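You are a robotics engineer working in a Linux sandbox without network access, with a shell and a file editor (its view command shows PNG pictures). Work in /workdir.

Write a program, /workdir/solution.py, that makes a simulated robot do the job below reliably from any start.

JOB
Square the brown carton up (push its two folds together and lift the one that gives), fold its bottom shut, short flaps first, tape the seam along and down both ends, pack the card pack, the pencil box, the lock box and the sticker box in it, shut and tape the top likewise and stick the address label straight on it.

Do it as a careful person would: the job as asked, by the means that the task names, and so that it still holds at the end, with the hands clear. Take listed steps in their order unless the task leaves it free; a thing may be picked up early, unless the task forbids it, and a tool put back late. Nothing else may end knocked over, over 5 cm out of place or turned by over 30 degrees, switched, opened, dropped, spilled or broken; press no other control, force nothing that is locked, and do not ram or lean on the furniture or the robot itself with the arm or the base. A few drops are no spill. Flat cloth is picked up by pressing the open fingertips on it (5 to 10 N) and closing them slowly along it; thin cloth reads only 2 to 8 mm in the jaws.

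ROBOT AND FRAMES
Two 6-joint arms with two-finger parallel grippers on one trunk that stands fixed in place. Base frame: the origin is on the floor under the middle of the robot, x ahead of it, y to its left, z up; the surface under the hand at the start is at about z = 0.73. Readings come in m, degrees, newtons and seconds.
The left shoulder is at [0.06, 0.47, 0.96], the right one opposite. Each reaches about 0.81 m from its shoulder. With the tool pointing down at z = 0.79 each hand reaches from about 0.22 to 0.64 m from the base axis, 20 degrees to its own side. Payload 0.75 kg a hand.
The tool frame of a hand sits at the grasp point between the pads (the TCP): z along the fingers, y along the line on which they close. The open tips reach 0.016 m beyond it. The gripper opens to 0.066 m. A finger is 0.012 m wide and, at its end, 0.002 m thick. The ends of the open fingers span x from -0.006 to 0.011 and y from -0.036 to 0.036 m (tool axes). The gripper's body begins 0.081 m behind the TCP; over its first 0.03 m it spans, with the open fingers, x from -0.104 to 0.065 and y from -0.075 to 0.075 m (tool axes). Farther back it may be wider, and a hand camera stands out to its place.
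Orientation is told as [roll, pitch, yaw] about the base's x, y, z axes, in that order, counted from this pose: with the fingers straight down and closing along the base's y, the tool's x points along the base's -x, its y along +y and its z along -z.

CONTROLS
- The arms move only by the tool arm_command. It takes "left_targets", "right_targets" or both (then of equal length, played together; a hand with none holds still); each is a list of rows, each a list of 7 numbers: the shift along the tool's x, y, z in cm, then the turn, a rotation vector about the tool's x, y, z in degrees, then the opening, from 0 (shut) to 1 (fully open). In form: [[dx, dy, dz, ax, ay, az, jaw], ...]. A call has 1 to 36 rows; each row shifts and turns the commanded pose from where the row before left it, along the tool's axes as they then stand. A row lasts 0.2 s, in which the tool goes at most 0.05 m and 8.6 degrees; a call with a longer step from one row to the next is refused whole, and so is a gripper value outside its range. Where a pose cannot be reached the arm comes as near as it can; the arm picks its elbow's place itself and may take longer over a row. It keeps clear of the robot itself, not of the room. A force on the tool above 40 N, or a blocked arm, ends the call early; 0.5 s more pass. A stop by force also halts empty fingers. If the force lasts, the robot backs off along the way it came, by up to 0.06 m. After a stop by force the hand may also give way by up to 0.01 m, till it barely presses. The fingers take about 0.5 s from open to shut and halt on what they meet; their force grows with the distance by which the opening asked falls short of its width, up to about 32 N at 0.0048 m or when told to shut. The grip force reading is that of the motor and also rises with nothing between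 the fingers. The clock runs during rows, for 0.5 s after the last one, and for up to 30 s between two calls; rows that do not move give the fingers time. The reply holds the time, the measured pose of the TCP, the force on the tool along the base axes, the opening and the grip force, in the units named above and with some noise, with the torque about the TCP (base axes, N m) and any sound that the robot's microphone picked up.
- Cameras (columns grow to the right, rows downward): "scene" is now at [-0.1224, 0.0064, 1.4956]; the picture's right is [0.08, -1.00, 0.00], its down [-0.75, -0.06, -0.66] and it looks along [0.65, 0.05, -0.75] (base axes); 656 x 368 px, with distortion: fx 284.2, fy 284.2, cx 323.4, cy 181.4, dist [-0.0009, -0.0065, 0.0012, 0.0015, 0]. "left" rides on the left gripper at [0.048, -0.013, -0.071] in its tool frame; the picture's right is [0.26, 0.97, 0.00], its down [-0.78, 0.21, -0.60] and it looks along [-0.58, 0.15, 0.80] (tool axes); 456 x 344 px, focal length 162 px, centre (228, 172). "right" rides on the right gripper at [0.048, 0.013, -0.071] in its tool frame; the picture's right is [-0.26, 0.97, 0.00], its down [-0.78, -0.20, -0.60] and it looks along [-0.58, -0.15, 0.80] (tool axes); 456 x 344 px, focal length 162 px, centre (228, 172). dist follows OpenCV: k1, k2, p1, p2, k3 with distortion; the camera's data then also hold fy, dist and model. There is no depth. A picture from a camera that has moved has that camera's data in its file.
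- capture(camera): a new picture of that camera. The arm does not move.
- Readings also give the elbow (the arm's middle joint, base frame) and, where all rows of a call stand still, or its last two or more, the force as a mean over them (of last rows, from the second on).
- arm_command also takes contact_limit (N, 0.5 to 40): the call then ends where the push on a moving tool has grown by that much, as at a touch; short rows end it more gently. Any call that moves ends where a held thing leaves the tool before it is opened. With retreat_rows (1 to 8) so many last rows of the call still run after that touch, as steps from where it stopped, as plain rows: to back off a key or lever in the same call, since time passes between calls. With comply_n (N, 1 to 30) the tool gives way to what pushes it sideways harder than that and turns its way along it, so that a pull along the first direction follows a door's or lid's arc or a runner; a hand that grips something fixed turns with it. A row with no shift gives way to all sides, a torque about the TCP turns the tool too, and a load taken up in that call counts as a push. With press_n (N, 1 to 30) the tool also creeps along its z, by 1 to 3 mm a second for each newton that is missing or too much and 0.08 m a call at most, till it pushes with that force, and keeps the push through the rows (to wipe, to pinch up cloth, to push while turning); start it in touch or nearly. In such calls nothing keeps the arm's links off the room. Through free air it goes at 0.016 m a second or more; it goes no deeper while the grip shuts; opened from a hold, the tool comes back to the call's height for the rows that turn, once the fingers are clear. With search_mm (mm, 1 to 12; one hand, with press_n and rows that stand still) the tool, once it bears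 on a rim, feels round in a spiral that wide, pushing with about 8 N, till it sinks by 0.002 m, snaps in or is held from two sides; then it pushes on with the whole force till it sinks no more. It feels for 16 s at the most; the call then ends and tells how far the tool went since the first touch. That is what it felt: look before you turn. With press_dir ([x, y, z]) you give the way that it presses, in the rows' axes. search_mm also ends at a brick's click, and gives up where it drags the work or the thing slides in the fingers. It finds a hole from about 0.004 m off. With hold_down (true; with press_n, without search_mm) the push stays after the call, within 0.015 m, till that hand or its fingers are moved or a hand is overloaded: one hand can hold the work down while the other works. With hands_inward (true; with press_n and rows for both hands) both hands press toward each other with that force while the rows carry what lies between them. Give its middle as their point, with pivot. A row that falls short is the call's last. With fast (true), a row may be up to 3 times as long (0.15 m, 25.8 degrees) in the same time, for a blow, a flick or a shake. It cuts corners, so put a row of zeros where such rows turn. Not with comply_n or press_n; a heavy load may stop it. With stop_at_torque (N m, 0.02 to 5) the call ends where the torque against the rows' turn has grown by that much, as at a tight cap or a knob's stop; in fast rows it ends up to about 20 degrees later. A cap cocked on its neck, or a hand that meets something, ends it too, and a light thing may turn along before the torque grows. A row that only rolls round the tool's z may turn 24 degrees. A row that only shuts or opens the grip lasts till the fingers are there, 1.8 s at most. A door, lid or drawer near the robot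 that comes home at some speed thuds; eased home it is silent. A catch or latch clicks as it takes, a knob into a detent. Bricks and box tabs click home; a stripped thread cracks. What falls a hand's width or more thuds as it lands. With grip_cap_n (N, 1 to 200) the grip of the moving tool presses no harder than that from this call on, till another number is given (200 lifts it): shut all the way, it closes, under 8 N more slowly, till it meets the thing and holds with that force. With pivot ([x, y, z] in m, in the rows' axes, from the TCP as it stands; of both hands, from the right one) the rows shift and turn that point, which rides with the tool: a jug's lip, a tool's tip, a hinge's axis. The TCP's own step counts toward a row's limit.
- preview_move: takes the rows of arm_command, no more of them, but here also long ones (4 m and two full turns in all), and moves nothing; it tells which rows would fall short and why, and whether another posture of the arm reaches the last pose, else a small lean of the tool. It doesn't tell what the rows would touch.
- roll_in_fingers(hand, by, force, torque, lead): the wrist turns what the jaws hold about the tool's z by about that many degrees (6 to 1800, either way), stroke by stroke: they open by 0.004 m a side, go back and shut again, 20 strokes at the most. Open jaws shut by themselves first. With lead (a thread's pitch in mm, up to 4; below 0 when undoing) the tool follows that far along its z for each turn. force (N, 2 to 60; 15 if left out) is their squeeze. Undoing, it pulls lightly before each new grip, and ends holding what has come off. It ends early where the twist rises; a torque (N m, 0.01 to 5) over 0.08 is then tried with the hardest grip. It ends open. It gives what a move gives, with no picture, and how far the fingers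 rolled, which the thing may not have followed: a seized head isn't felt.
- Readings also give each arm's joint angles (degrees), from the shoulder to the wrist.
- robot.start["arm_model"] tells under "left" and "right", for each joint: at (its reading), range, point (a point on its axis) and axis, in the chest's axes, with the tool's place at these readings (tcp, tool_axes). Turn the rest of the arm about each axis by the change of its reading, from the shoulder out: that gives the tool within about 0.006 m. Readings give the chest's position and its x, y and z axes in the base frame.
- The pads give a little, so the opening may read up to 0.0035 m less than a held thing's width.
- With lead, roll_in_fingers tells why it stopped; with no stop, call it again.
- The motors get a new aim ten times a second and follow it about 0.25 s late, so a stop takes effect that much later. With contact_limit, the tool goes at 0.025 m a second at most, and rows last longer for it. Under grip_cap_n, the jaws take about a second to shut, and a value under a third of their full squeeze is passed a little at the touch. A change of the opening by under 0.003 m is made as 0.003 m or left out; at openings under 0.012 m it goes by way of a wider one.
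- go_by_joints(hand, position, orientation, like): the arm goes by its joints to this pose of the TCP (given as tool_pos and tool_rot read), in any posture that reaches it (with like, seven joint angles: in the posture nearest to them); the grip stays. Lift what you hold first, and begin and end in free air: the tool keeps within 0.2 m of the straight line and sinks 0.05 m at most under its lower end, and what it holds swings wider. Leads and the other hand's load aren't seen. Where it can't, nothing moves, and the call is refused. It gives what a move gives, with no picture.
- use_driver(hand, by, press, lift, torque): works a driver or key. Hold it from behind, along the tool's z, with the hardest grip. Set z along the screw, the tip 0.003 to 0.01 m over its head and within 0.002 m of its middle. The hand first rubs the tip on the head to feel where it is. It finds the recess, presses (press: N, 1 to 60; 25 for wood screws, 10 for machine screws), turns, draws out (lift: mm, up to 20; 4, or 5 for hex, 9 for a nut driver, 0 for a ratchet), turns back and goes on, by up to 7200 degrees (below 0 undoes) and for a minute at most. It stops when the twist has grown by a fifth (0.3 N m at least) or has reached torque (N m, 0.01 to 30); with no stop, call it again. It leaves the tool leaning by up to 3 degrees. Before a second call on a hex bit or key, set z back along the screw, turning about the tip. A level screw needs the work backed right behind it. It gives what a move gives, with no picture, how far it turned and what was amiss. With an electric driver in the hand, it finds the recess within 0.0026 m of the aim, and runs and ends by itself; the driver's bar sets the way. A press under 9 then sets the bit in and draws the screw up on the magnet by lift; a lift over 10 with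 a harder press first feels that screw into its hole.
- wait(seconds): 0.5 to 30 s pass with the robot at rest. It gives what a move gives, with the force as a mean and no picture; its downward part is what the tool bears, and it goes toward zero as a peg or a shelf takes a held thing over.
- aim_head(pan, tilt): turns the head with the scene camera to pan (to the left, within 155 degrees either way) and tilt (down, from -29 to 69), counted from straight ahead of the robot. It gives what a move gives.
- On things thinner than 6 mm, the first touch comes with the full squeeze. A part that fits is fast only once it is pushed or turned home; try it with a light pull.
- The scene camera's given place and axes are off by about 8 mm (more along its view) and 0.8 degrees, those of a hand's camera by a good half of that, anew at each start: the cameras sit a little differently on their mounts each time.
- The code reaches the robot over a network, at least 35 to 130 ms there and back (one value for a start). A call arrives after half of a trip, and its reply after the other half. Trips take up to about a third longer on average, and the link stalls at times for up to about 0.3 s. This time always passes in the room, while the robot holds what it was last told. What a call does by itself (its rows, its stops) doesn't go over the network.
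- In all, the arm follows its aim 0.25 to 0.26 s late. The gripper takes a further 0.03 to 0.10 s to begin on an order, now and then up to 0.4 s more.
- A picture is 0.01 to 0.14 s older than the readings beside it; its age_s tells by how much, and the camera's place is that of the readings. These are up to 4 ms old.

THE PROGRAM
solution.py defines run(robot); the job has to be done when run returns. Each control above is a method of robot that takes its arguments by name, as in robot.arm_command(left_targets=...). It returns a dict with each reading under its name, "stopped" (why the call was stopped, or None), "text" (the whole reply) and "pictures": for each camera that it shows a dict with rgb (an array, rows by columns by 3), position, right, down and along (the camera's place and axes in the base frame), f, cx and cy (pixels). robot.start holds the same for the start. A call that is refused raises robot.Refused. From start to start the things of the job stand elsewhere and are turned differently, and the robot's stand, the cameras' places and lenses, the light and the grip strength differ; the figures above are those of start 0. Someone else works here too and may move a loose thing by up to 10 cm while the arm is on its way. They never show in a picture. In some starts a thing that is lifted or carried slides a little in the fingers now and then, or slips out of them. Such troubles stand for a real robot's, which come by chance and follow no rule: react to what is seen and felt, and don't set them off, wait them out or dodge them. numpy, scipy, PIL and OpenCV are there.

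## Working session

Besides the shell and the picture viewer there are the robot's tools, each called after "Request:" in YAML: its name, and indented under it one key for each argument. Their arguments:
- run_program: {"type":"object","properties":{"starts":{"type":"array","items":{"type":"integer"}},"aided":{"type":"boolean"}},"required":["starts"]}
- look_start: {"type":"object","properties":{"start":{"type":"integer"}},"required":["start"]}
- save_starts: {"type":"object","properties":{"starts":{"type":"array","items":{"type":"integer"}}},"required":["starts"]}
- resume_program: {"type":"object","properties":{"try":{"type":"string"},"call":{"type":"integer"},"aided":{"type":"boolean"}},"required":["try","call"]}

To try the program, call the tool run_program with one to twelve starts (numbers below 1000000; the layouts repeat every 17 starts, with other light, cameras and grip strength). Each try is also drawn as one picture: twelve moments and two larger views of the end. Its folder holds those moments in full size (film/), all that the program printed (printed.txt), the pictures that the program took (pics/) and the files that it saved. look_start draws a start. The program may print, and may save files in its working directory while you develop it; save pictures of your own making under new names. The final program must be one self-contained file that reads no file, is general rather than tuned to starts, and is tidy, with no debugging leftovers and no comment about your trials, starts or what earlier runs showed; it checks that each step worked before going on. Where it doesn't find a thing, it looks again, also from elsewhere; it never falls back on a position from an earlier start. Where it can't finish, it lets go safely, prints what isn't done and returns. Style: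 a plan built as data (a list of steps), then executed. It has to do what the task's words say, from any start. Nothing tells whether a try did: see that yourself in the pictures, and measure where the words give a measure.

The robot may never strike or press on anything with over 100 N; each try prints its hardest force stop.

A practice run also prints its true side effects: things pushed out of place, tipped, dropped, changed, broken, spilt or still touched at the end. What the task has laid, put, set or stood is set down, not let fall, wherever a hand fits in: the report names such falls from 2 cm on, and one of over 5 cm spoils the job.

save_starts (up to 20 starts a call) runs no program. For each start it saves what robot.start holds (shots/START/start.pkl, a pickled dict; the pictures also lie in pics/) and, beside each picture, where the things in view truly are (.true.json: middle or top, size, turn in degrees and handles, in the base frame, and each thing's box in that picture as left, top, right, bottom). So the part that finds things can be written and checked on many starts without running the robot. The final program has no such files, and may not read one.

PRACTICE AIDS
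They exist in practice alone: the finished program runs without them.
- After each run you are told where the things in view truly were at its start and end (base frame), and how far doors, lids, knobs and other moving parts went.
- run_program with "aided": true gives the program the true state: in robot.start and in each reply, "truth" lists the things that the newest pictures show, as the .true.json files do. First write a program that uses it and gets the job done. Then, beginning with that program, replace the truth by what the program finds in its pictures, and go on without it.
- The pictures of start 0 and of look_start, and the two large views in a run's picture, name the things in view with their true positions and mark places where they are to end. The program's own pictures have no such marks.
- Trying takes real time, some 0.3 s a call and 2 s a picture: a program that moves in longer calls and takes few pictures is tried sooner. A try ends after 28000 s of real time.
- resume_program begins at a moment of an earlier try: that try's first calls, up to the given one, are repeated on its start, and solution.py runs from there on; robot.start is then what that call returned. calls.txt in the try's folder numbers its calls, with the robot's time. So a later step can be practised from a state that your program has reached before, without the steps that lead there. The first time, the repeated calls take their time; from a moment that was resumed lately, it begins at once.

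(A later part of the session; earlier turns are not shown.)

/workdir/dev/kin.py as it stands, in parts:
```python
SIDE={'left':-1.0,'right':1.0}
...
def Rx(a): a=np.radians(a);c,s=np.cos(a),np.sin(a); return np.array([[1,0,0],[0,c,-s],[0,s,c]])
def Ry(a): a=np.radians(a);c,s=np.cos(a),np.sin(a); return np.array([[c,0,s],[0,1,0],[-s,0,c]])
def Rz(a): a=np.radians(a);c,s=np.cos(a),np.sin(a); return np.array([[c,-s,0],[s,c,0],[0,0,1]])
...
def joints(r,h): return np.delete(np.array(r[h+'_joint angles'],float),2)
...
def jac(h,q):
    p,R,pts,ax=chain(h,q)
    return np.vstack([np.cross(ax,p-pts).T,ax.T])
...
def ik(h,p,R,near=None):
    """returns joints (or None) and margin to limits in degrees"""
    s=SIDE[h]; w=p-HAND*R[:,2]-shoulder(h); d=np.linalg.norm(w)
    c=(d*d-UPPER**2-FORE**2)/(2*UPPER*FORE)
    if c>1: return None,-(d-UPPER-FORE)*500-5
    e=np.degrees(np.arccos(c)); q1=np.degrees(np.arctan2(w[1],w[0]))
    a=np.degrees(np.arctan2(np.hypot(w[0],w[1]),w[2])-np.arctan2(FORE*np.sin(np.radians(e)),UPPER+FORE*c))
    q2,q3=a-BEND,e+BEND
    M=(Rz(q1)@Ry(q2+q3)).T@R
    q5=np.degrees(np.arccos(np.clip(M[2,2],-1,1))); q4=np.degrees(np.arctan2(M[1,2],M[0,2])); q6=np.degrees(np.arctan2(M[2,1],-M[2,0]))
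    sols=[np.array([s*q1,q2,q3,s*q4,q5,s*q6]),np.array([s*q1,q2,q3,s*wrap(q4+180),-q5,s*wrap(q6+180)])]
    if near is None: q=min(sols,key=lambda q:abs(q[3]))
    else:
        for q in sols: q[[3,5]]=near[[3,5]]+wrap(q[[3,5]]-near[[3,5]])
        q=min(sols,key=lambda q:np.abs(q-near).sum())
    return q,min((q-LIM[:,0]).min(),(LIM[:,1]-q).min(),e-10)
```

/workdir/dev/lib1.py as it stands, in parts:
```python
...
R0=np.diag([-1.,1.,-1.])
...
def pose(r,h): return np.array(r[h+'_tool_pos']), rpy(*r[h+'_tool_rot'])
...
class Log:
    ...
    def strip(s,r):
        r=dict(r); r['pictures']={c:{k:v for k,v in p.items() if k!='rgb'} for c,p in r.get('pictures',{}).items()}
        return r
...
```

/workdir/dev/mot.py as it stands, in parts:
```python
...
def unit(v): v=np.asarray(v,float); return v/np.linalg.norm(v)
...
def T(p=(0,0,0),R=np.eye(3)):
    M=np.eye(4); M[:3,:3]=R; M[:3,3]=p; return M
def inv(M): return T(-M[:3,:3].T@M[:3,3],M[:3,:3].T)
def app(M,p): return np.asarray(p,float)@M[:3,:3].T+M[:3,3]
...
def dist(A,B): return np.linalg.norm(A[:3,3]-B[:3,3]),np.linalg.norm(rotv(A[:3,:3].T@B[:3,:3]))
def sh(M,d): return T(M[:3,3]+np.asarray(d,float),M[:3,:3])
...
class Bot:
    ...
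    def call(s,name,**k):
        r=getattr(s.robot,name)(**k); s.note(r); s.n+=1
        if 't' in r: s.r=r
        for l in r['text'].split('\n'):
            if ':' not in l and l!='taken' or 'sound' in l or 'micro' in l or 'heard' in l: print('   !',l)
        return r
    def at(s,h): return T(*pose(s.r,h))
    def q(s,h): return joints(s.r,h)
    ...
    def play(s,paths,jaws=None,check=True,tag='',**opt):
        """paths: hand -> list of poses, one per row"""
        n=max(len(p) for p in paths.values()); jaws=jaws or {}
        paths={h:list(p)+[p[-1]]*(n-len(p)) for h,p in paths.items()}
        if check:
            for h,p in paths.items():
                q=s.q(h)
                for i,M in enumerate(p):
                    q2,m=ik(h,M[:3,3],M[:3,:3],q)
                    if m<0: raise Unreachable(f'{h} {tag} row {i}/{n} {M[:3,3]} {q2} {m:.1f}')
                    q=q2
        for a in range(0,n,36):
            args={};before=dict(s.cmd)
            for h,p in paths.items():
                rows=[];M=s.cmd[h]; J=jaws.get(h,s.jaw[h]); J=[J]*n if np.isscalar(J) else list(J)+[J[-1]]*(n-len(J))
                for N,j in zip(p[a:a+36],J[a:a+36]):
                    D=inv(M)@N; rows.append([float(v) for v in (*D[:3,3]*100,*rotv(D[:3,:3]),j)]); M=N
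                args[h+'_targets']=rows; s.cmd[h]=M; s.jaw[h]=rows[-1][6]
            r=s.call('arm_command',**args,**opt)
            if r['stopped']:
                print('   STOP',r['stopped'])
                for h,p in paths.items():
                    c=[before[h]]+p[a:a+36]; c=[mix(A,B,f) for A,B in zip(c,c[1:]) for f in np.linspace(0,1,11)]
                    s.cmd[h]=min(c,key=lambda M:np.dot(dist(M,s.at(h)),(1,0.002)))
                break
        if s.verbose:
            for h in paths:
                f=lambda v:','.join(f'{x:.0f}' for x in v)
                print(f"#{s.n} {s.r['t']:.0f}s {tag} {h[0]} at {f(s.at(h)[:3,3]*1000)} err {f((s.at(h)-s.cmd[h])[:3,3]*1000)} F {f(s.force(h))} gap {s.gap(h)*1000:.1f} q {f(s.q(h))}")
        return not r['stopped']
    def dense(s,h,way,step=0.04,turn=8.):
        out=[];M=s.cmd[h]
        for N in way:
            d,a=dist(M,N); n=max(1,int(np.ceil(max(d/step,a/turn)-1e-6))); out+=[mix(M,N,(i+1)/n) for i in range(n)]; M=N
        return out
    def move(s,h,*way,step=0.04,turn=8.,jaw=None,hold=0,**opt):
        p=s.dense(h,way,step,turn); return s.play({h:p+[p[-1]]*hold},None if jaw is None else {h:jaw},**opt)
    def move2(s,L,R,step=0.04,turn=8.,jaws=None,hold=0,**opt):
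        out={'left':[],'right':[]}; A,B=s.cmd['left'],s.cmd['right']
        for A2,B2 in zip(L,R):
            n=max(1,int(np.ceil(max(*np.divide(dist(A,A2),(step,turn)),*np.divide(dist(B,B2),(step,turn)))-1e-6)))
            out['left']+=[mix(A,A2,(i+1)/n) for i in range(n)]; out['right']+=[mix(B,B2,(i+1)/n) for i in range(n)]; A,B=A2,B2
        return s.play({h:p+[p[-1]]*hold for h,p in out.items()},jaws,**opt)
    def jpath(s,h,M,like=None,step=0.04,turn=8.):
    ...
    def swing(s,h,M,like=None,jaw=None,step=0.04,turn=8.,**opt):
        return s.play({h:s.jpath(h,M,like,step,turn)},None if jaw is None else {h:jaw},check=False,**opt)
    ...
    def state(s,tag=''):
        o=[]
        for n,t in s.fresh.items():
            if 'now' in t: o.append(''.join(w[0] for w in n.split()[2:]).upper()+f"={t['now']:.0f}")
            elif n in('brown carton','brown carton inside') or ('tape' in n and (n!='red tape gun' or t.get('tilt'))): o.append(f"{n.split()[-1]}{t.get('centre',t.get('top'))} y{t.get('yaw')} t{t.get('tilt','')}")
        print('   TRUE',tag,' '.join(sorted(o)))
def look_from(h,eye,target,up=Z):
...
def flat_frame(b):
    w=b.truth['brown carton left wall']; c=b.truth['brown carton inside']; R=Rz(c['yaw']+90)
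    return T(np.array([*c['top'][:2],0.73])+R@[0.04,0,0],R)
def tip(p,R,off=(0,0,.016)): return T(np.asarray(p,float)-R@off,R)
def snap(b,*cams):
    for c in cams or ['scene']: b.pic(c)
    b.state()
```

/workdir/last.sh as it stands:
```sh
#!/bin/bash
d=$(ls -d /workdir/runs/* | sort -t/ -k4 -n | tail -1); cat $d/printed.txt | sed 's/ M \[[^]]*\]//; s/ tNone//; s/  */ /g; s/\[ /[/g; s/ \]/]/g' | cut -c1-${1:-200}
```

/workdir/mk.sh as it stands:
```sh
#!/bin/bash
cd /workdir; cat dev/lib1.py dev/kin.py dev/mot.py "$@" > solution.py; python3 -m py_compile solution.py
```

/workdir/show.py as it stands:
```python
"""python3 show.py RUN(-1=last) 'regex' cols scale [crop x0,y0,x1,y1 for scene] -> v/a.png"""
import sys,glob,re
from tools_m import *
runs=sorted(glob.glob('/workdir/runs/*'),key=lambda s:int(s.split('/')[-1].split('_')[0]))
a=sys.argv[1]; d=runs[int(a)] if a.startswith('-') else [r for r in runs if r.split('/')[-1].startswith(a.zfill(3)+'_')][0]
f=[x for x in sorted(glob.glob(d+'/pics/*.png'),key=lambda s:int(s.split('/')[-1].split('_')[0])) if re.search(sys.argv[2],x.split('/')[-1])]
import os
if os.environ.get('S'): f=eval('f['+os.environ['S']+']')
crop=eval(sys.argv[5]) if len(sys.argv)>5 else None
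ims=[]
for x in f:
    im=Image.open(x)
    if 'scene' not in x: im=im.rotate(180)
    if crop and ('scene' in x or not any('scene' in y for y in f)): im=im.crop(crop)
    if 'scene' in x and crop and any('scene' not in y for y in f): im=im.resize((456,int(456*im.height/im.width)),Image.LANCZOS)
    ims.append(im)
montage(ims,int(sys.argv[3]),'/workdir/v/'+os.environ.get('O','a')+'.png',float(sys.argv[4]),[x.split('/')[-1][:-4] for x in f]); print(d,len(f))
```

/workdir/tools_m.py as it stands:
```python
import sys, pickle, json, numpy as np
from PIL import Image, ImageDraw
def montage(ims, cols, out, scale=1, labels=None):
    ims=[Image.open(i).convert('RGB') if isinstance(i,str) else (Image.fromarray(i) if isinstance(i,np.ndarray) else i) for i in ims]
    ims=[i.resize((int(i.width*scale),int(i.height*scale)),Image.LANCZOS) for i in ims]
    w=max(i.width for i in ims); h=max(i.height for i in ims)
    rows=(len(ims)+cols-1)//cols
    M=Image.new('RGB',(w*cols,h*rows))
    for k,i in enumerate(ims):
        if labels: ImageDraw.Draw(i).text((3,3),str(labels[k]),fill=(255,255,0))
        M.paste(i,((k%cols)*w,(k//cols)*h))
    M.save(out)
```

```bash
cd /workdir && python3 - <<'EOF'
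s=open('dev/kin.py').read()
s=s.replace("if near is None: q=min(sols,key=lambda q:abs(q[3]))","if near is None: q=sols[0]")
open('dev/kin.py','w').write(s)
s=open('dev/mot.py').read()
s=s.replace("""                for h,p in paths.items():
                    c=[before[h]]""","""                for h,p in paths.items():
                    if 'now the measured' in r['stopped'] and 0: s.cmd[h]=s.at(h); continue
                    c=[before[h]]""")
s=s.replace("print('   STOP',r['stopped'])","print('   STOP',r['stopped'][:90])")
s+='''
def touch(b,h,d,limit=6,step=.003,tag='touch'):
    hit=not b.move(h,sh(b.cmd[h],d),step=step,contact_limit=limit,tag=tag)
    return hit
def carton(b):
    """frame at the front wall's middle: x to the top flaps, y to the left wall"""
    c=b.truth['brown carton inside']; R=Rz(c['yaw']+90); return T(np.array([*c['top'][:2],0.73])+R@[0.04,0,0],R)
'''
open('dev/mot.py','w').write(s)
EOF
cat > dev/e6.py <<'EOF'
def vee(th,g,push):
    """tip middle of the right hand in carton frame"""
    a=np.radians(th); K=np.array([0,-.105-.152*np.cos(a),.004+.152*np.sin(a)]); u=unit([0,.105,0]-K)
    w=np.array([0,np.cos(a),-np.sin(a)]); s=np.sqrt(.5)
    A=K+(np.array([0,s,-s])*.008 if th<=30 else w*g*s/np.sin(a))
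    if 30<th<55: A=K+np.array([0,s,-s])*.02
    return A+np.array([0,s,s])*g/2+u*push
def body(b):
    C=flat_frame(b); print(C[:3,3])
    b.call('aim_head',pan=-8,tilt=52)
    D=lambda y,z: C@tip([0,y,z],Rz(45)@R0)
    b.swing('right',D(-.09,.05),tag='over'); b.move('right',D(-.09,.003),step=.008,tag='press'); b.move('right',D(-.035,.003),step=.008,tag='drag')
    b.move('right',D(-.035,.06),tag='up'); snap(b); C=flat_frame(b); print(C[:3,3])
    g=.03; RL=Rz(-90)@Ry(-45)@R0; RR=Rx(42)@R0
    L=lambda y,z: C@tip([0,y,z],RL); R=lambda y,z: C@tip([0,y,z],RR,(0,-g/2,.016))
    b.play({'left':b.jpath('left',L(.12,.06)),'right':b.jpath('right',R(-.28,.06))},{'left':.8,'right':g/.066},tag='over')
    b.move2([L(.12,.025)],[R(-.28,.025)],step=.008,tag='down'); 
    touch(b,'left',[0,0,-.035]); touch(b,'right',[0,0,-.035])
    zl=app(inv(C)@b.at('left'),[0,0,.016])[2]; zr=app(inv(C)@b.at('right'),[0,-g/2,.016])[2]; print('table',zl,zr)
    snap(b,'right','scene')
    b.move2([L(.11,zl-.005)],[R(-.25,zr-.003)],step=.004,tag='in'); snap(b)
    b.move2([L(.10,zl-.005)],[R(-.235,zr-.003)],step=.004,tag='in'); snap(b,'right','scene')
    V=lambda th,p: C@tip(vee(th,g,p)+[0,0,zr],RR)
    for th,p in((10,.015),(20,.018),(30,.018),(50,.012),(70,.012),(85,.012)):
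        b.move2([L(.10,zl-.005)],[V(th,p)],step=.008,tag=f'arc{th}'); snap(b)
    b.move('right',sh(V(88,.008),[0,0,-.01]),step=.004,tag='bear'); snap(b)
    b.move('left',L(.17,.01),L(.22,.15),step=.02,tag='away'); snap(b)
    for top in(100,120,140):
        b.move('right',*[sh(V(t,.006),[0,0,-.01]) for t in range(90,top+1,5)],step=.008,tag=f'arc{top}'); snap(b)
        b.move('right',*[sh(V(t,.0),[0,0,0]) for t in range(top-5,89,-5)],step=.008,tag=f'back'); snap(b)
    b.move('right',*[sh(V(t,-.02),[0,0,0]) for t in range(85,55,-5)],step=.008,tag=f'back'); snap(b)
    b.call('wait',seconds=5); snap(b)
EOF
./mk.sh dev/e6.py && python3 dev/fake.py 12 | grep -v TRUE | cut -c1-150 | tail -14
```

```text
#26 30s arc70 l at 387,36,726 err 0,0,-0 F 0,-1,1 gap 52.7 q 42,49,96,87,32,-125
#26 30s arc70 r at 387,-214,862 err -0,0,0 F 0,0,-1 gap 30.0 q 21,17,120,62,45,-26
#28 31s arc85 l at 387,36,726 err 0,0,-0 F 0,-1,1 gap 52.7 q 42,49,96,87,32,-125
#28 31s arc85 r at 387,-182,870 err -0,0,0 F 0,0,-1 gap 30.0 q 25,17,117,61,44,-20
#30 32s bear r at 387,-178,862 err -0,0,0 F 0,0,-1 gap 30.0 q 26,19,117,63,43,-22
#32 35s away l at 387,156,891 err 0,0,-0 F 0,-1,1 gap 52.7 q 28,17,114,63,44,-108
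#34 37s arc100 r at 387,-153,861 err -0,0,0 F 0,0,-1 gap 30.0 q 29,20,114,63,41,-19
#36 38s back r at 387,-180,877 err -0,0,0 F 0,0,-1 gap 30.0 q 26,17,116,60,44,-19
#38 42s arc120 r at 387,-112,843 err -0,0,0 F 0,0,-1 gap 30.0 q 34,26,109,65,37,-17
#40 45s back r at 387,-180,877 err -0,0,0 F 0,0,-1 gap 30.0 q 26,17,116,60,44,-19
#42 50s arc140 r at 387,-85,809 err -0,0,0 F 0,0,-1 gap 30.0 q 38,33,105,70,34,-20
#44 55s back r at 387,-180,877 err -0,0,0 F 0,0,-1 gap 30.0 q 26,17,116,60,44,-19
#46 58s back r at 387,-262,865 err -0,0,0 F 0,0,-1 gap 30.0 q 13,14,123,59,50,-30
real 0                                                                                                                                                
```

Request:
run_program:
  starts: [12]
  aided: true

```text
start 12: the program ran to its end; ended at 73 s after 49 calls; force stops 0; side effects: none; picture: runs/010_start12/film.png
truly, at the start (base frame, m): card pack middle [0.282, 0.125, 0.742], turned -87.0 degrees; brown carton inside top [0.347, -0.075, 0.808], turned -90.0 degrees; pencil box middle [0.469, 0.301, 0.739], turned 163.0 degrees; lock box middle [0.365, 0.3, 0.746], turned 152.0 degrees; sticker box middle [0.468, 0.176, 0.744], turned 128.0 degrees; address label middle [0.53, 0.16, 0.806], turned -90.0 degrees; brown carton left bottom flap middle [0.307, -0.045, 0.738], turned to 0.0 degrees (shut 90.0, open 0.0); brown carton front bottom flap middle [0.303, -0.075, 0.732], turned to 0.0 degrees (shut 90.0, open 0.0); brown carton left wall middle [0.387, -0.045, 0.738], turned to 2.0 degrees (shut 90.0, open 0.0); brown carton back bottom flap middle [0.303, -0.225, 0.741], turned to 0.0 degrees (shut 90.0, open 0.0); brown carton back wall middle [0.387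, -0.225, 0.741], turned to 178.0 degrees (shut 90.0, open 0.0); brown carton left top flap middle [0.467, -0.045, 0.738], turned to 0.0 degrees (shut 90.0, open 0.0); brown carton front top flap middle [0.471, -0.075, 0.732], turned to 0.0 degrees (shut 90.0, open 0.0); label feeder middle [0.583, 0.16, 0.767], turned -90.0 degrees; brown carton back top flap middle [0.471, -0.225, 0.741], turned to 0.0 degrees (shut 90.0, open 0.0)
truly, at the end (base frame, m): card pack middle [0.289, 0.286, 0.742], turned -89.0 degrees; brown carton inside top [0.34, 0.044, 0.809], turned -88.0 degrees; pencil box middle [0.473, 0.324, 0.739], turned -176.0 degrees; lock box middle [0.365, 0.3, 0.746], turned 152.0 degrees; sticker box middle [0.489, 0.273, 0.744], turned 98.0 degrees; address label middle [0.53, 0.16, 0.806], turned -90.0 degrees; brown carton right wall middle [0.385, -0.135, 0.734], turned to 2.0 degrees (shut 90.0, open 0.0); brown carton back wall middle [0.384, -0.105, 0.741], turned to 178.0 degrees (shut 90.0, open 0.0); brown carton right bottom flap middle [0.305, -0.137, 0.734], turned to 0.0 degrees (shut 90.0, open 0.0); brown carton back top flap middle [0.468, -0.103, 0.741], turned to 0.4 degrees (shut 90.0, open 0.0); brown carton back bottom flap middle [0.3, -0.107, 0.741], turned to 0.4 degrees (shut 90.0, open 0.0); brown carton left wall middle [0.379, 0.075, 0.738], turned to 2.0 degrees (shut 90.0, open 0.0); brown carton left top flap middle [0.459, 0.077, 0.738], turned to 0.2 degrees (shut 90.0, open 0.0); label feeder middle [0.583, 0.16, 0.767], turned -90.0 degrees; brown carton left bottom flap middle [0.299, 0.073, 0.738], turned to 0.3 degrees (shut 90.0, open 0.0); brown carton front top flap middle [0.463, 0.047, 0.732], turned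 to 0.2 degrees (shut 90.0, open 0.0)
truly, parts that move: brown carton left bottom flap turns from 90 (shut) to 0 (open) degrees: 0 at the start, 0 to 0.3 on the way, 0.3 at the end; brown carton front bottom flap turns from 90 (shut) to 0 (open) degrees: 0 at the start, 0 to 0 on the way, 0 at the end; brown carton left wall turns from 90 (shut) to 0 (open) degrees: 2 at the start, 2 to 2 on the way, 2 at the end; brown carton back bottom flap turns from 90 (shut) to 0 (open) degrees: 0 at the start, 0 to 0.4 on the way, 0.4 at the end; brown carton back wall turns from 90 (shut) to 0 (open) degrees: 178 at the start, 178 to 178 on the way, 178 at the end; brown carton left top flap turns from 90 (shut) to 0 (open) degrees: 0 at the start, -0.1 to 0.2 on the way, 0.2 at the end; brown carton front top flap turns from 90 (shut) to 0 (open) degrees: 0 at the start, 0 to 0.4 on the way, 0.2 at the end; brown carton back top flap turns from 90 (shut) to 0 (open) degrees: 0 at the start, 0 to 0.4 on the way, 0.4 at the end
96,66,34,-11
   TRUE  BBF=0 BTF=0 BW=178 FTF=0 LBF=0 LTF=-0 LW=2 RBF=-0 RTF=-0 RW=2 inside[0.356, 0.169, 0.841] y-89.0 t
   STOP stopped in row 20 (right hand): the held thing left the tool; the commanded pose is now th
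#44 63s back r at 393,-117,884 err -1,-0,-0 F -2,-1,-0 gap 30.0 q 33,21,108,59,42,-10
   TRUE  BBF=0 BTF=0 BW=178 FTF=0 LBF=0 LTF=-0 LW=2 RBF=-0 RTF=-0 RW=2 inside[0.34, 0.091, 0.849] y-88.0 t
#46 67s back r at 394,-211,875 err 1,7,0 F 3,2,-0 gap 30.0 q 20,16,118,62,47,-25
   TRUE  BBF=0 BTF=0 BW=178 LBF=0 LTF=0 LW=2 RBF=0 RTF=0 RW=2 inside[0.34, 0.044, 0.809] y-88.0 t
   TRUE  BBF=0 BTF=0 BW=178 LBF=0 LTF=0 LW=2 RBF=0 RTF=0 RW=2 inside[0.34, 0.044, 0.809] y-88.0 t
real 101
```

```bash
cd /workdir && ./last.sh | sed 's/[A-Z][BT]F=-\?0 //g'; S=2: python3 show.py -1 'scene' 4 1 [220,110,520,290]
```

```text
[0.387 -0.075 0.73]
#2 3s over r at 387,-162,802 err 0,3,6 F 1,1,2 gap 65.9 q 43,32,95,0,52,-2
#3 5s press r at 388,-161,760 err 1,4,11 F -5,-6,15 gap 65.9 q 43,37,96,0,46,-2
#4 7s drag r at 398,-116,761 err 11,-6,12 F -3,-9,12 gap 65.5 q 46,43,84,0,52,2
#5 8s up r at 385,-114,796 err -2,-4,-10 F 0,-1,-3 gap 65.9 q 48,39,84,0,59,2
 TRUE BW=178 LW=2 inside[0.356, -0.03, 0.808] y-91.0 t
[0.396 -0.031 0.73]
#7 13s over l at 400,97,807 err 1,-3,6 F 2,-1,2 gap 52.9 q 34,34,105,75,38,-118
#7 13s over r at 391,-304,810 err -0,6,-2 F 4,0,-2 gap 30.0 q 5,23,125,64,49,-45
#8 15s down l at 398,100,768 err -1,-1,2 F -4,3,3 gap 52.9 q 34,39,105,80,37,-125
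#8 15s down r at 391,-304,781 err 0,6,4 F -1,0,2 gap 30.0 q 5,28,125,69,46,-52
 STOP stopped in row 10 (left hand): the force on the tool changed by as much as was asked; the 
#9 18s touch l at 398,100,746 err -0,-1,0 F -2,2,2 gap 52.5 q 34,43,104,84,37,-130
 STOP stopped in row 12 (right hand): the force on the tool changed by as much as was asked; the
#10 21s touch r at 389,-304,751 err -2,6,-0 F -2,-1,2 gap 29.6 q 5,34,124,73,45,-59
table 0.004786360427999079 -0.0007316712237850145
 TRUE BW=178 LW=2 RW=2 inside[0.356, -0.03, 0.808] y-91.0 t
#13 23s in l at 400,94,746 err 2,4,5 F -6,6,6 gap 52.5 q 34,43,103,84,36,-130
#13 23s in r at 394,-282,752 err 3,-2,4 F -5,-6,9 gap 30.0 q 9,34,123,76,43,-57
 TRUE BW=178 LW=2 RW=2 inside[0.356, -0.021, 0.808] y-91.0 t
#15 25s in l at 405,88,746 err 7,7,5 F -4,7,6 gap 52.9 q 35,44,102,84,36,-128
#15 25s in r at 399,-275,752 err 7,-9,4 F -5,-10,10 gap 30.0 q 10,34,122,78,43,-56
 TRUE BW=178 LW=2 RW=2 inside[0.359, -0.023, 0.811] y-91.0 t
#18 27s arc10 l at 405,87,746 err 7,6,5 F -3,9,8 gap 53.3 q 35,44,102,84,36,-128
#18 27s arc10 r at 396,-268,770 err 5,-3,-5 F 4,-4,-5 gap 30.7 q 12,31,123,74,43,-51
 TRUE BW=178 LW=2 RW=2 inside[0.358, -0.018, 0.817] y-91.0 t
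#20 28s arc20 l at 405,87,746 err 7,6,5 F -3,8,7 gap 53.3 q 35,44,102,84,36,-128
#20 28s arc20 r at 397,-259,794 err 5,-4,-5 F 3,-4,-3 gap 30.7 q 13,27,123,71,44,-45
 TRUE BW=178 LW=2 RW=2 inside[0.358, -0.012, 0.824] y-91.0 t
#22 30s arc30 l at 405,87,746 err 7,6,5 F -4,8,7 gap 53.3 q 35,44,102,84,36,-128
#22 30s arc30 r at 394,-250,816 err 2,-6,-6 F 0,-5,-3 gap 30.7 q 15,23,123,68,44,-39
 TRUE BW=178 LW=2 RW=2 inside[0.358, -0.005, 0.831] y-92.0 t
#24 32s arc50 l at 405,87,746 err 7,6,5 F -4,8,6 gap 52.9 q 35,44,102,84,35,-128
#24 32s arc50 r at 401,-224,849 err 8,-16,-5 F -1,-11,2 gap 31.1 q 19,19,120,65,44,-28
 TRUE BW=178 LW=2 RW=2 inside[0.359, 0.007, 0.84] y-91.0 t
#26 34s arc70 l at 406,87,745 err 8,6,4 F -2,8,6 gap 52.9 q 35,44,102,84,35,-128
#26 34s arc70 r at 404,-182,874 err 11,-13,2 F -2,-11,5 gap 30.7 q 24,18,115,62,43,-19
 TRUE BW=178 LW=2 RW=2 inside[0.361, 0.021, 0.849] y-90.0 t
#28 36s arc85 l at 406,88,746 err 8,7,4 F -3,10,9 gap 53.3 q 35,44,102,84,36,-128
#28 36s arc85 r at 419,-168,885 err 25,-30,6 F -4,-22,10 gap 31.4 q 26,19,111,59,41,-13
 TRUE BW=178 LW=2 RW=2 inside[0.363, 0.027, 0.851] y-88.0 t
#30 38s bear r at 423,-168,882 err 29,-34,10 F -3,-28,17 gap 31.4 q 26,19,111,60,40,-14
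 TRUE BW=178 LW=2 RW=2 inside[0.364, 0.027, 0.851] y-88.0 t
#32 41s away l at 398,198,888 err -2,-2,-3 F 4,-2,-2 gap 52.9 q 21,17,115,61,50,-113
 TRUE BW=178 LW=2 RW=2 inside[0.344, 0.061, 0.85] y-88.0 t
#34 43s arc100 r at 397,-110,876 err 3,-1,6 F -5,-5,4 gap 31.4 q 34,23,107,60,39,-10
 TRUE BW=178 LW=2 RW=2 inside[0.344, 0.086, 0.85] y-88.0 t
 STOP stopped in row 5 (right hand): the held thing left the tool; the commanded pose is now the
#36 45s back r at 394,-130,888 err -1,0,2 F 0,0,-0 gap 30.3 q 32,19,109,59,42,-10
 TRUE BW=178 LW=2 RW=2 inside[0.338, 0.067, 0.851] y-87.0 t
#38 49s arc120 r at 401,-72,864 err 5,-4,12 F -4,-8,6 gap 32.6 q 38,28,102,62,37,-9
 TRUE BW=178 LW=2 RW=2 inside[0.345, 0.131, 0.847] y-87.0 t
 STOP stopped in row 11 (right hand): the held thing left the tool; the commanded pose is now th
#40 52s back r at 393,-112,881 err -1,-1,-2 F -0,-1,0 gap 29.6 q 34,22,107,59,41,-9
 TRUE BW=178 LW=2 RW=2 inside[0.335, 0.089, 0.85] y-87.0 t
#42 58s arc140 r at 407,-39,839 err 11,2,21 F -3,-8,12 gap 37.0 q 40,34,96,66,34,-11
 TRUE BW=178 LW=2 RW=2 inside[0.356, 0.169, 0.841] y-89.0 t
 STOP stopped in row 20 (right hand): the held thing left the tool; the commanded pose is now th
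#44 63s back r at 393,-117,884 err -1,-0,-0 F -2,-1,-0 gap 30.0 q 33,21,108,59,42,-10
 TRUE BW=178 LW=2 RW=2 inside[0.34, 0.091, 0.849] y-88.0 t
#46 67s back r at 394,-211,875 err 1,7,0 F 3,2,-0 gap 30.0 q 20,16,118,62,47,-25
 TRUE BW=178 LW=2 RW=2 inside[0.34, 0.044, 0.809] y-88.0 t
 TRUE BW=178 LW=2 RW=2 inside[0.34, 0.044, 0.809] y-88.0 t
real 101 
/workdir/runs/010_start12 19
```

View /workdir/v/a.png

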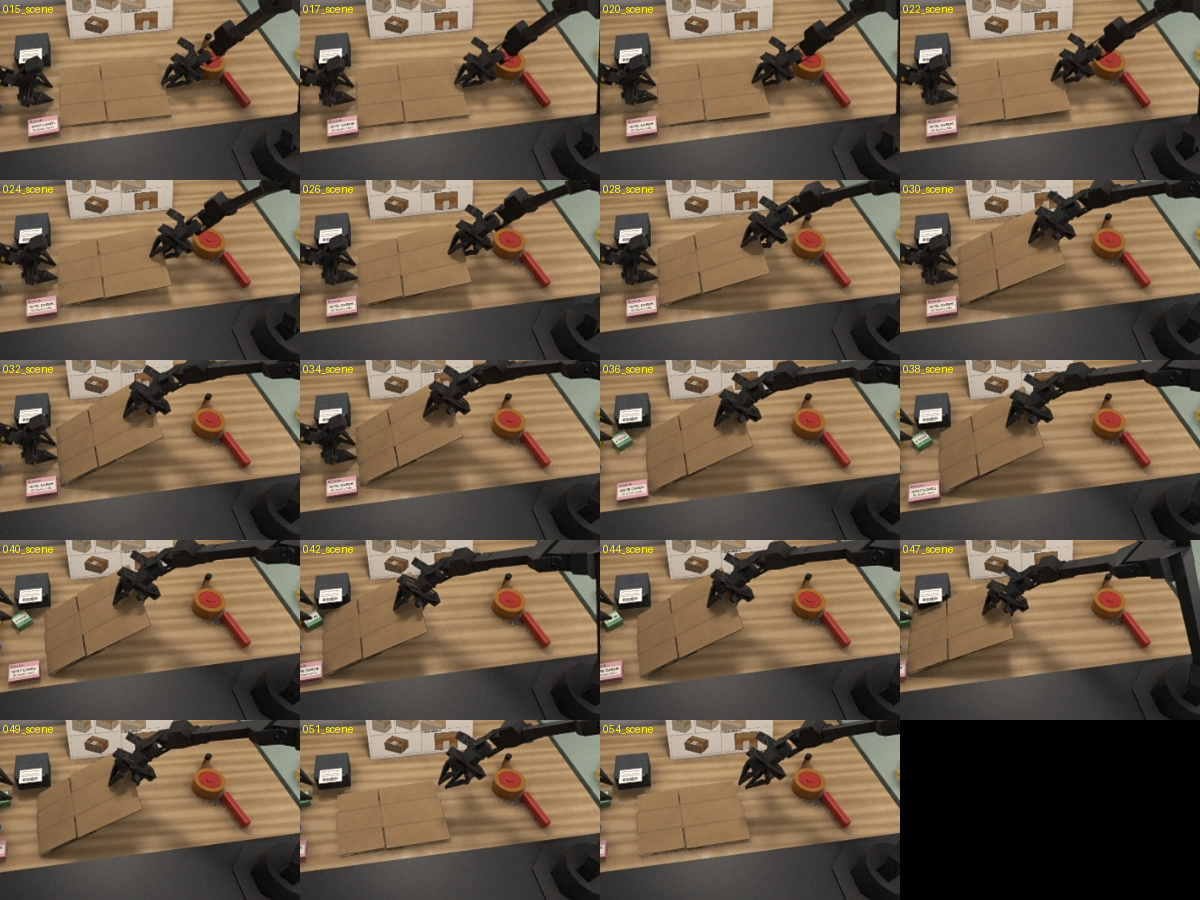

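```bash
cd /workdir
python3 - <<'EOF'
s=open('/workdir/dev/mot.py').read()
s=s.replace("""                    s.cmd[h]=min(c,key=lambda M:np.dot(dist(M,s.at(h)),(1,0.002)))
                break""","""                    s.cmd[h]=min(c,key=lambda M:np.dot(dist(M,s.at(h)),(1,0.002)))
                if 'held thing left' in r['stopped'] and not opt.get('contact_limit'):
                    k=a+int(r['stopped'].split('row ')[1].split()[0].strip(':'))-1
                    rest={h:s.dense(h,[p[k]])+p[k+1:] for h,p in paths.items()}
                    return s.play(rest,{h:j if np.isscalar(j) else j[-1] for h,j in jaws.items()},check,tag,**opt)
                break""")
s=s.replace("if 'now' in t: o.append(","if 'now' in t:\n                if 'flap' in n and abs(t['now'])<1.5 or 'back wall' in n and 'brown carton left wall' in s.fresh or 'right wall' in n and 'brown carton left wall' in s.fresh: continue\n                o.append(")
open('/workdir/dev/mot.py','w').write(s)
EOF
cat > dev/e7.py <<'EOF'
def body(b):
    C=flat_frame(b); print(C[:3,3])
    b.call('aim_head',pan=-8,tilt=52)
    D=lambda y,z: C@tip([0,y,z],Rz(45)@R0)
    b.swing('right',D(-.09,.05),tag='over'); b.move('right',D(-.09,.003),step=.008,tag='press'); b.move('right',D(-.055,.003),step=.008,tag='drag')
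    b.move('right',D(-.055,.06),tag='up'); snap(b); C=flat_frame(b); print(C[:3,3])
    RL=lambda t:Rz(-90)@Ry(-t)@R0; RR=lambda t:Rz(90)@Ry(-t)@R0
    L=lambda y,z,t=30: C@tip([0,y,z],RL(t)); R=lambda y,z,t=25: C@tip([0,y,z],RR(t))
    b.play({'left':b.jpath('left',L(.125,.06)),'right':b.jpath('right',R(-.28,.06))},{'left':.7,'right':.7},tag='over')
    b.move2([L(.125,.025)],[R(-.28,.025)],step=.008,tag='down'); 
    touch(b,'left',[0,0,-.035]); touch(b,'right',[0,0,-.035])
    zl=app(inv(C)@b.at('left'),[0,0,.016])[2]; zr=app(inv(C)@b.at('right'),[0,0,.016])[2]; print('table',zl,zr)
    b.move2([L(.10,zl-.005)],[R(-.232,zr-.003)],step=.004,tag='in'); snap(b)
    b.move2([L(.095,zl-.006)],[R(-.225,zr+.04)],step=.004,tag='lift'); snap(b)
    for k in range(1,4):
        b.move2([L(.095-.003*k,zl-.006)],[R(-.225+.008*k,zr+.04+.012*k)],step=.004,tag='squeeze'); snap(b)
        if b.truth['brown carton left wall']['now']>10: break
    def both(th,psi,sl,sr,tl,tr,push):
        u=np.array([np.cos(np.radians(psi)),np.sin(np.radians(psi))]); a=np.radians(th-psi); w=np.array([-np.cos(a),np.sin(a)])
        H=np.array([-.105,0]); pl=H+.21*u+sl*w; pr=H+sr*w; d=unit(pl-pr)*push/2
        return L(*(pl-d+[0,zl]),tl),R(*(pr+d+[0,zr]),tr)
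    def go(a,c,n,tag):
        P=[both(*(np.array(a)+(np.array(c)-a)*(i+1)/n)) for i in range(n)]
        b.move2([p[0] for p in P],[p[1] for p in P],step=.008,turn=4,tag=tag); snap(b); return c
    s=(50,0,0,.14,35,30,.012); go(s,s,1,'50')
    s=go(s,(75,0,.005,.13,45,40,.012),4,'75')
    s=go(s,(85,0,.045,.13,65,55,.012),4,'85')
    s=go(s,(110,10,.045,.13,70,60,.02),4,'110')
    s=go(s,(135,25,.045,.13,70,60,.025),4,'135')
    s=go(s,(90,0,.045,.13,65,55,.015),6,'90')
    s=go(s,(80,0,.045,.13,65,55,-.04),2,'off')
    b.call('wait',seconds=5); snap(b)
EOF
./mk.sh dev/e7.py && python3 dev/fake.py 12 | grep -v TRUE | cut -c1-150 | tail -14
```

```text
#21 28s 50 r at 387,-272,839 err -0,0,-0 F 0,0,-1 gap 46.1 q 17,16,122,45,43,-107
#23 30s 75 l at 387,35,739 err 0,-0,0 F 0,-1,1 gap 46.1 q 42,47,96,85,32,-123
#23 30s 75 r at 387,-219,855 err -0,0,-0 F 0,0,-1 gap 46.1 q 21,17,120,60,44,-115
#25 32s 85 l at 387,35,774 err 0,-0,0 F 0,-1,1 gap 46.1 q 38,48,102,110,50,-149
#25 32s 85 r at 387,-199,857 err -0,0,-0 F 0,0,-1 gap 46.1 q 18,22,122,81,52,-135
#27 34s 110 l at 387,40,809 err 0,-0,0 F 0,-1,1 gap 46.1 q 37,44,105,112,54,-149
#27 34s 110 r at 387,-162,854 err -0,-0,-0 F 0,0,-1 gap 46.1 q 23,26,120,90,53,-140
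#29 37s 135 l at 387,28,856 err 0,-0,0 F 0,-1,1 gap 46.1 q 38,38,105,108,51,-142
#29 37s 135 r at 387,-137,851 err -0,-0,-0 F 0,0,-1 gap 46.1 q 26,28,117,92,51,-139
#31 40s 90 l at 387,38,775 err 0,-0,-0 F 0,-1,1 gap 46.1 q 38,48,102,110,50,-149
#31 40s 90 r at 387,-186,856 err -0,-0,0 F 0,0,-1 gap 46.1 q 20,23,121,82,51,-135
#33 42s off l at 387,55,764 err 0,-0,0 F 0,-1,1 gap 46.1 q 36,48,104,110,52,-152
#33 42s off r at 387,-234,864 err -0,-0,0 F 0,0,-1 gap 46.1 q 12,20,124,76,55,-136
real 0                                                                                                                                                
```

Request:
run_program:
  starts: [12]
  aided: true

```text
start 12: the program ran to its end; ended at 53 s after 36 calls; force stops 1, the hardest at 40 N; side effects: none; picture: runs/011_start12/film.png
truly, at the start (base frame, m): card pack middle [0.282, 0.125, 0.742], turned -87.0 degrees; brown carton inside top [0.347, -0.075, 0.808], turned -90.0 degrees; pencil box middle [0.469, 0.301, 0.739], turned 163.0 degrees; lock box middle [0.365, 0.3, 0.746], turned 152.0 degrees; sticker box middle [0.468, 0.176, 0.744], turned 128.0 degrees; address label middle [0.53, 0.16, 0.806], turned -90.0 degrees; brown carton left bottom flap middle [0.307, -0.045, 0.738], turned to 0.0 degrees (shut 90.0, open 0.0); brown carton front bottom flap middle [0.303, -0.075, 0.732], turned to 0.0 degrees (shut 90.0, open 0.0); brown carton left wall middle [0.387, -0.045, 0.738], turned to 2.0 degrees (shut 90.0, open 0.0); brown carton back bottom flap middle [0.303, -0.225, 0.741], turned to 0.0 degrees (shut 90.0, open 0.0); brown carton back wall middle [0.387, -0.225, 0.741], turned to 178.0 degrees (shut 90.0, open 0.0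); brown carton left top flap middle [0.467, -0.045, 0.738], turned to 0.0 degrees (shut 90.0, open 0.0); brown carton front top flap middle [0.471, -0.075, 0.732], turned to 0.0 degrees (shut 90.0, open 0.0); label feeder middle [0.583, 0.16, 0.767], turned -90.0 degrees; brown carton back top flap middle [0.471, -0.225, 0.741], turned to 0.0 degrees (shut 90.0, open 0.0)
truly, at the end (base frame, m): card pack middle [0.259, 0.222, 0.742], turned -44.0 degrees; brown carton inside top [0.375, 0.091, 0.808], turned -95.0 degrees; pencil box middle [0.469, 0.301, 0.739], turned 163.0 degrees; lock box middle [0.365, 0.3, 0.746], turned 152.0 degrees; sticker box middle [0.473, 0.228, 0.744], turned 121.0 degrees; address label middle [0.567, 0.237, 0.805], turned -124.0 degrees; brown carton left wall middle [0.417, 0.118, 0.738], turned to 2.0 degrees (shut 90.0, open 0.0); brown carton left top flap middle [0.496, 0.111, 0.739], turned to -0.7 degrees (shut 90.0, open 0.0); brown carton front top flap middle [0.498, 0.081, 0.732], turned to 0.9 degrees (shut 90.0, open 0.0); brown carton left bottom flap middle [0.337, 0.124, 0.739], turned to -0.5 degrees (shut 90.0, open 0.0); brown carton front bottom flap middle [0.331, 0.095, 0.732], turned to 0.2 degrees (shut 90.0, open 0.0); brown carton back wall middle [0.402, -0.062, 0.741], turned to 178.0 degrees (shut 90.0, open 0.0); brown carton back top flap middle [0.486, -0.068, 0.741], turned to 0.3 degrees (shut 90.0, open 0.0); brown carton right wall middle [0.4, -0.092, 0.734], turned to 2.0 degrees (shut 90.0, open 0.0); brown carton back bottom flap middle [0.319, -0.055, 0.741], turned to 0.4 degrees (shut 90.0, open 0.0); brown carton right top flap middle [0.479, -0.098, 0.734], turned to 0.1 degrees (shut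 90.0, open 0.0)
truly, parts that move: brown carton left bottom flap turns from 90 (shut) to 0 (open) degrees: 0 at the start, -0.5 to 0.3 on the way, -0.5 at the end; brown carton front bottom flap turns from 90 (shut) to 0 (open) degrees: 0 at the start, 0 to 0.2 on the way, 0.2 at the end; brown carton left wall turns from 90 (shut) to 0 (open) degrees: 2 at the start, 2 to 2.1 on the way, 2 at the end; brown carton back bottom flap turns from 90 (shut) to 0 (open) degrees: 0 at the start, 0 to 0.4 on the way, 0.4 at the end; brown carton back wall turns from 90 (shut) to 0 (open) degrees: 178 at the start, 178 to 178 on the way, 178 at the end; brown carton left top flap turns from 90 (shut) to 0 (open) degrees: 0 at the start, -0.7 to 1 on the way, -0.7 at the end; brown carton front top flap turns from 90 (shut) to 0 (open) degrees: 0 at the start, -0.6 to 0.9 on the way, 0.9 at the end; brown carton back top flap turns from 90 (shut) to 0 (open) degrees: 0 at the start, 0 to 0.3 on the way, 0.3 at the end
,78,866 err 16,25,-1 F 2,-1,-3 gap 45.9 q 30,35,106,100,55,-138
#29 42s 135 r at 416,-164,849 err 22,-51,-17 F -9,-14,5 gap 45.1 q 22,28,116,90,49,-136
   TRUE  LW=2 inside[0.378, 0.12, 0.838] y-94.0 t
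#31 45s 90 l at 412,86,796 err 15,24,10 F -4,2,3 gap 45.9 q 30,44,105,102,53,-145
#31 45s 90 r at 407,-197,853 err 14,-35,-18 F 5,2,-4 gap 45.9 q 19,24,119,80,49,-131
   TRUE  LW=2 inside[0.375, 0.091, 0.808] y-95.0 t
#33 47s off l at 414,99,789 err 17,19,14 F 1,-1,2 gap 45.9 q 28,44,106,101,54,-148
#33 47s off r at 406,-244,863 err 13,-34,-16 F 4,2,-3 gap 45.9 q 11,20,122,75,54,-132
   TRUE  LW=2 inside[0.375, 0.091, 0.808] y-95.0 t
   TRUE  LW=2 inside[0.375, 0.091, 0.808] y-95.0 t
real 72
```

```bash
cd /workdir && ./last.sh | tail -n +12; S=2: python3 show.py -1 'scene' 4 1 [220,110,520,290]
```

```text
 STOP stopped in row 12 (left hand): the force on the tool changed by as much as was asked; the 
#9 16s touch l at 399,82,745 err 1,-0,-0 F -0,1,1 gap 45.9 q 40,42,96,49,31,-91
 STOP stopped in row 11 (right hand): the force on the tool changed by as much as was asked; the
#10 19s touch r at 391,-332,749 err 1,6,-0 F -1,-1,1 gap 45.9 q 9,28,124,52,33,-126
table 0.001029652017030376 0.004944215934067483
#11 22s in l at 404,71,745 err 7,14,5 F -13,20,15 gap 45.5 q 41,44,92,45,32,-86
#11 22s in r at 395,-311,750 err 4,-21,3 F -16,-24,22 gap 44.0 q 13,29,123,52,32,-121
 TRUE LW=2 inside[0.356, -0.041, 0.809] y-91.0 t
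#13 26s lift l at 409,71,745 err 12,19,6 F -11,24,18 gap 47.0 q 41,44,92,44,32,-86
#13 26s lift r at 396,-307,779 err 6,-25,-10 F -1,-17,-3 gap 46.2 q 14,24,122,44,35,-110
 TRUE LW=2 inside[0.359, -0.035, 0.817] y-91.0 t
#15 27s squeeze l at 411,70,745 err 14,21,6 F -14,26,20 gap 47.4 q 41,44,91,44,32,-85
#15 27s squeeze r at 398,-306,789 err 7,-32,-12 F -3,-20,-2 gap 46.2 q 14,22,122,41,36,-107
 TRUE LW=2 inside[0.361, -0.033, 0.82] y-91.0 t
#17 29s squeeze l at 412,70,745 err 16,24,6 F -14,30,22 gap 47.4 q 41,45,91,44,32,-85
#17 29s squeeze r at 400,-304,801 err 9,-38,-12 F -2,-25,-1 gap 46.2 q 14,21,121,39,38,-103
 TRUE LW=2 inside[0.363, -0.031, 0.823] y-91.0 t
 STOP stopped in row 2 (left hand): the force on the tool passed its limit at 40 N (the readings
#19 30s squeeze l at 412,70,745 err 16,24,6 F -2,2,5 gap 46.2 q 40,45,90,44,33,-84
#19 30s squeeze r at 403,-305,804 err 12,-39,-9 F 1,-2,2 gap 46.2 q 14,20,121,38,38,-102
 TRUE LW=2 inside[0.364, -0.03, 0.824] y-91.0 t
#21 32s 50 l at 410,81,746 err 14,23,-0 F 4,-4,-4 gap 45.9 q 38,44,95,56,32,-98
#21 32s 50 r at 398,-289,833 err 7,-41,-21 F -1,-1,-4 gap 45.9 q 15,17,120,41,43,-102
 TRUE LW=2 inside[0.362, -0.01, 0.831] y-92.0 t
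#23 34s 75 l at 422,88,758 err 25,29,8 F 3,4,3 gap 45.9 q 34,43,99,78,36,-122
#23 34s 75 r at 413,-254,854 err 20,-60,-17 F -4,-14,5 gap 45.9 q 16,17,119,55,43,-110
 TRUE LW=2 inside[0.375, 0.027, 0.837] y-92.0 t
#25 37s 85 l at 415,78,797 err 18,19,12 F 1,-1,2 gap 45.9 q 31,44,104,101,52,-145
#25 37s 85 r at 414,-224,859 err 21,-49,-12 F -3,-8,4 gap 45.5 q 14,22,120,78,50,-132
 TRUE LW=2 inside[0.377, 0.059, 0.84] y-94.0 t
#27 39s 110 l at 411,85,820 err 14,21,0 F 4,-4,-4 gap 45.9 q 29,42,106,103,57,-146
#27 39s 110 r at 416,-193,852 err 23,-56,-17 F -8,-15,7 gap 45.1 q 18,26,119,87,51,-136
 TRUE LW=2 inside[0.38, 0.091, 0.839] y-94.0 t
#29 42s 135 l at 413,78,866 err 16,25,-1 F 2,-1,-3 gap 45.9 q 30,35,106,100,55,-138
#29 42s 135 r at 416,-164,849 err 22,-51,-17 F -9,-14,5 gap 45.1 q 22,28,116,90,49,-136
 TRUE LW=2 inside[0.378, 0.12, 0.838] y-94.0 t
#31 45s 90 l at 412,86,796 err 15,24,10 F -4,2,3 gap 45.9 q 30,44,105,102,53,-145
#31 45s 90 r at 407,-197,853 err 14,-35,-18 F 5,2,-4 gap 45.9 q 19,24,119,80,49,-131
 TRUE LW=2 inside[0.375, 0.091, 0.808] y-95.0 t
#33 47s off l at 414,99,789 err 17,19,14 F 1,-1,2 gap 45.9 q 28,44,106,101,54,-148
#33 47s off r at 406,-244,863 err 13,-34,-16 F 4,2,-3 gap 45.9 q 11,20,122,75,54,-132
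 TRUE LW=2 inside[0.375, 0.091, 0.808] y-95.0 t
 TRUE LW=2 inside[0.375, 0.091, 0.808] y-95.0 t
real 72 
/workdir/runs/011_start12 13
```

View /workdir/v/a.png

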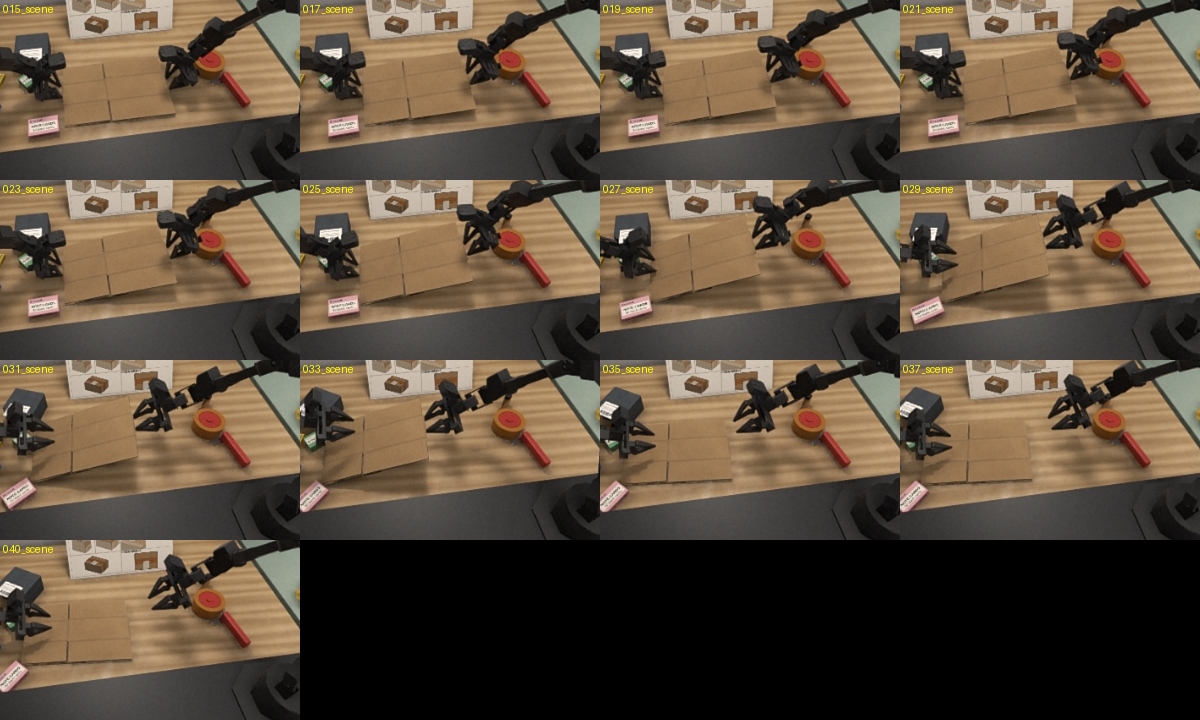

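```bash
cd /workdir && cat > dev/an_kp.py <<'EOF'
exec(open('dev/lib1.py').read()); exec(open('dev/kin.py').read())
import sys
np.set_printoptions(precision=2,suppress=True,linewidth=190)
def data(run,stop=True):
    L=pickle.load(open('runs/'+run+'/log.pkl','rb'))
    st=L[0][2]; cmd={h:list(pose(st,h)) for h in SIDE}; D={h:[] for h in SIDE}
    for n,k,r in L[1:]:
        if n!='arm_command': continue
        if r['stopped']: break
        for h in SIDE:
            if h+'_targets' not in k: continue
            for row in k[h+'_targets']:
                cmd[h][0]=cmd[h][0]+cmd[h][1]@np.array(row[:3])/100; cmd[h][1]=cmd[h][1]@Rot.from_rotvec(row[3:6],degrees=True).as_matrix()
            q=joints(r,h); qc,m=ik(h,*cmd[h],q)
            tau=jac(h,q).T@np.r_[r[h+'_ft_force'],r[h+'_moment']]
            if np.abs(q-qc).max()<5: D[h].append((q-qc,tau))
    return D
for run in('009_start3','009_start12','008_start12'):
    D=data(run)
    for h in SIDE:
        if len(D[h])<5: continue
        dq=np.array([d[0] for d in D[h]]); t=np.array([d[1] for d in D[h]]); o=[]
        for j in range(6):
            A=np.c_[t[:,j],np.ones(len(t))]; c=np.linalg.lstsq(A,dq[:,j],rcond=None)[0]; o.append((*c,np.std(A@c-dq[:,j]),dq[:,j].std()))
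        print(run,h); print(np.array(o).T)
EOF
python3 dev/an_kp.py; python3 - <<'EOF'
import pickle
L=pickle.load(open('/workdir/runs/011_start12/log.pkl','rb'))
for n,k,r in L:
    if r.get('stopped'): print(r['stopped'])
EOF
```

```text
009_start3 left
[[ 0.    0.38  0.38 -0.18 -0.12  4.21]
 [-0.07  0.29  0.04  0.57  0.08 -0.22]
 [ 0.4   0.59  0.3   0.3   0.33  0.42]
 [ 0.4   0.64  0.62  0.3   0.35  0.48]]
009_start3 right
[[ 0.01  0.32  0.32 -0.05 -0.08  4.14]
 [ 0.04  0.1  -0.14  0.1   0.17  0.03]
 [ 0.33  0.57  0.36  0.28  0.3   0.33]
 [ 0.33  0.6   0.6   0.28  0.31  0.4 ]]
009_start12 left
[[ 0.13  0.41  0.3  -0.2  -0.07  5.86]
 [ 0.07  0.4  -0.31 -0.03  0.24  0.14]
 [ 0.3   0.58  0.32  0.3   0.29  0.34]
 [ 0.31  0.64  0.55  0.31  0.3   0.52]]
009_start12 right
[[ 0.    0.38  0.31  0.02  0.    3.86]
 [ 0.06  0.04 -0.01  0.52 -0.01 -0.05]
 [ 0.33  0.56  0.38  0.24  0.31  0.34]
 [ 0.33  0.61  0.61  0.24  0.31  0.41]]
008_start12 right
[[ 0.96  0.34  0.2   0.44  0.22  3.8 ]
 [ 0.32  0.43 -0.17  0.52  0.44 -0.22]
 [ 0.22  0.33  0.11  0.23  0.25  0.16]
 [ 0.6   1.02  0.25  0.25  0.34  0.34]]
stopped in row 12 (left hand): the force on the tool changed by as much as was asked; the commanded pose now lies on the row's line, as far along as the tool got
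stopped in row 11 (right hand): the force on the tool changed by as much as was asked; the commanded pose now lies on the row's line, as far along as the tool got
stopped in row 2 (left hand): the force on the tool passed its limit at 40 N (the readings are from after the stop); the commanded pose is now the measured one
```

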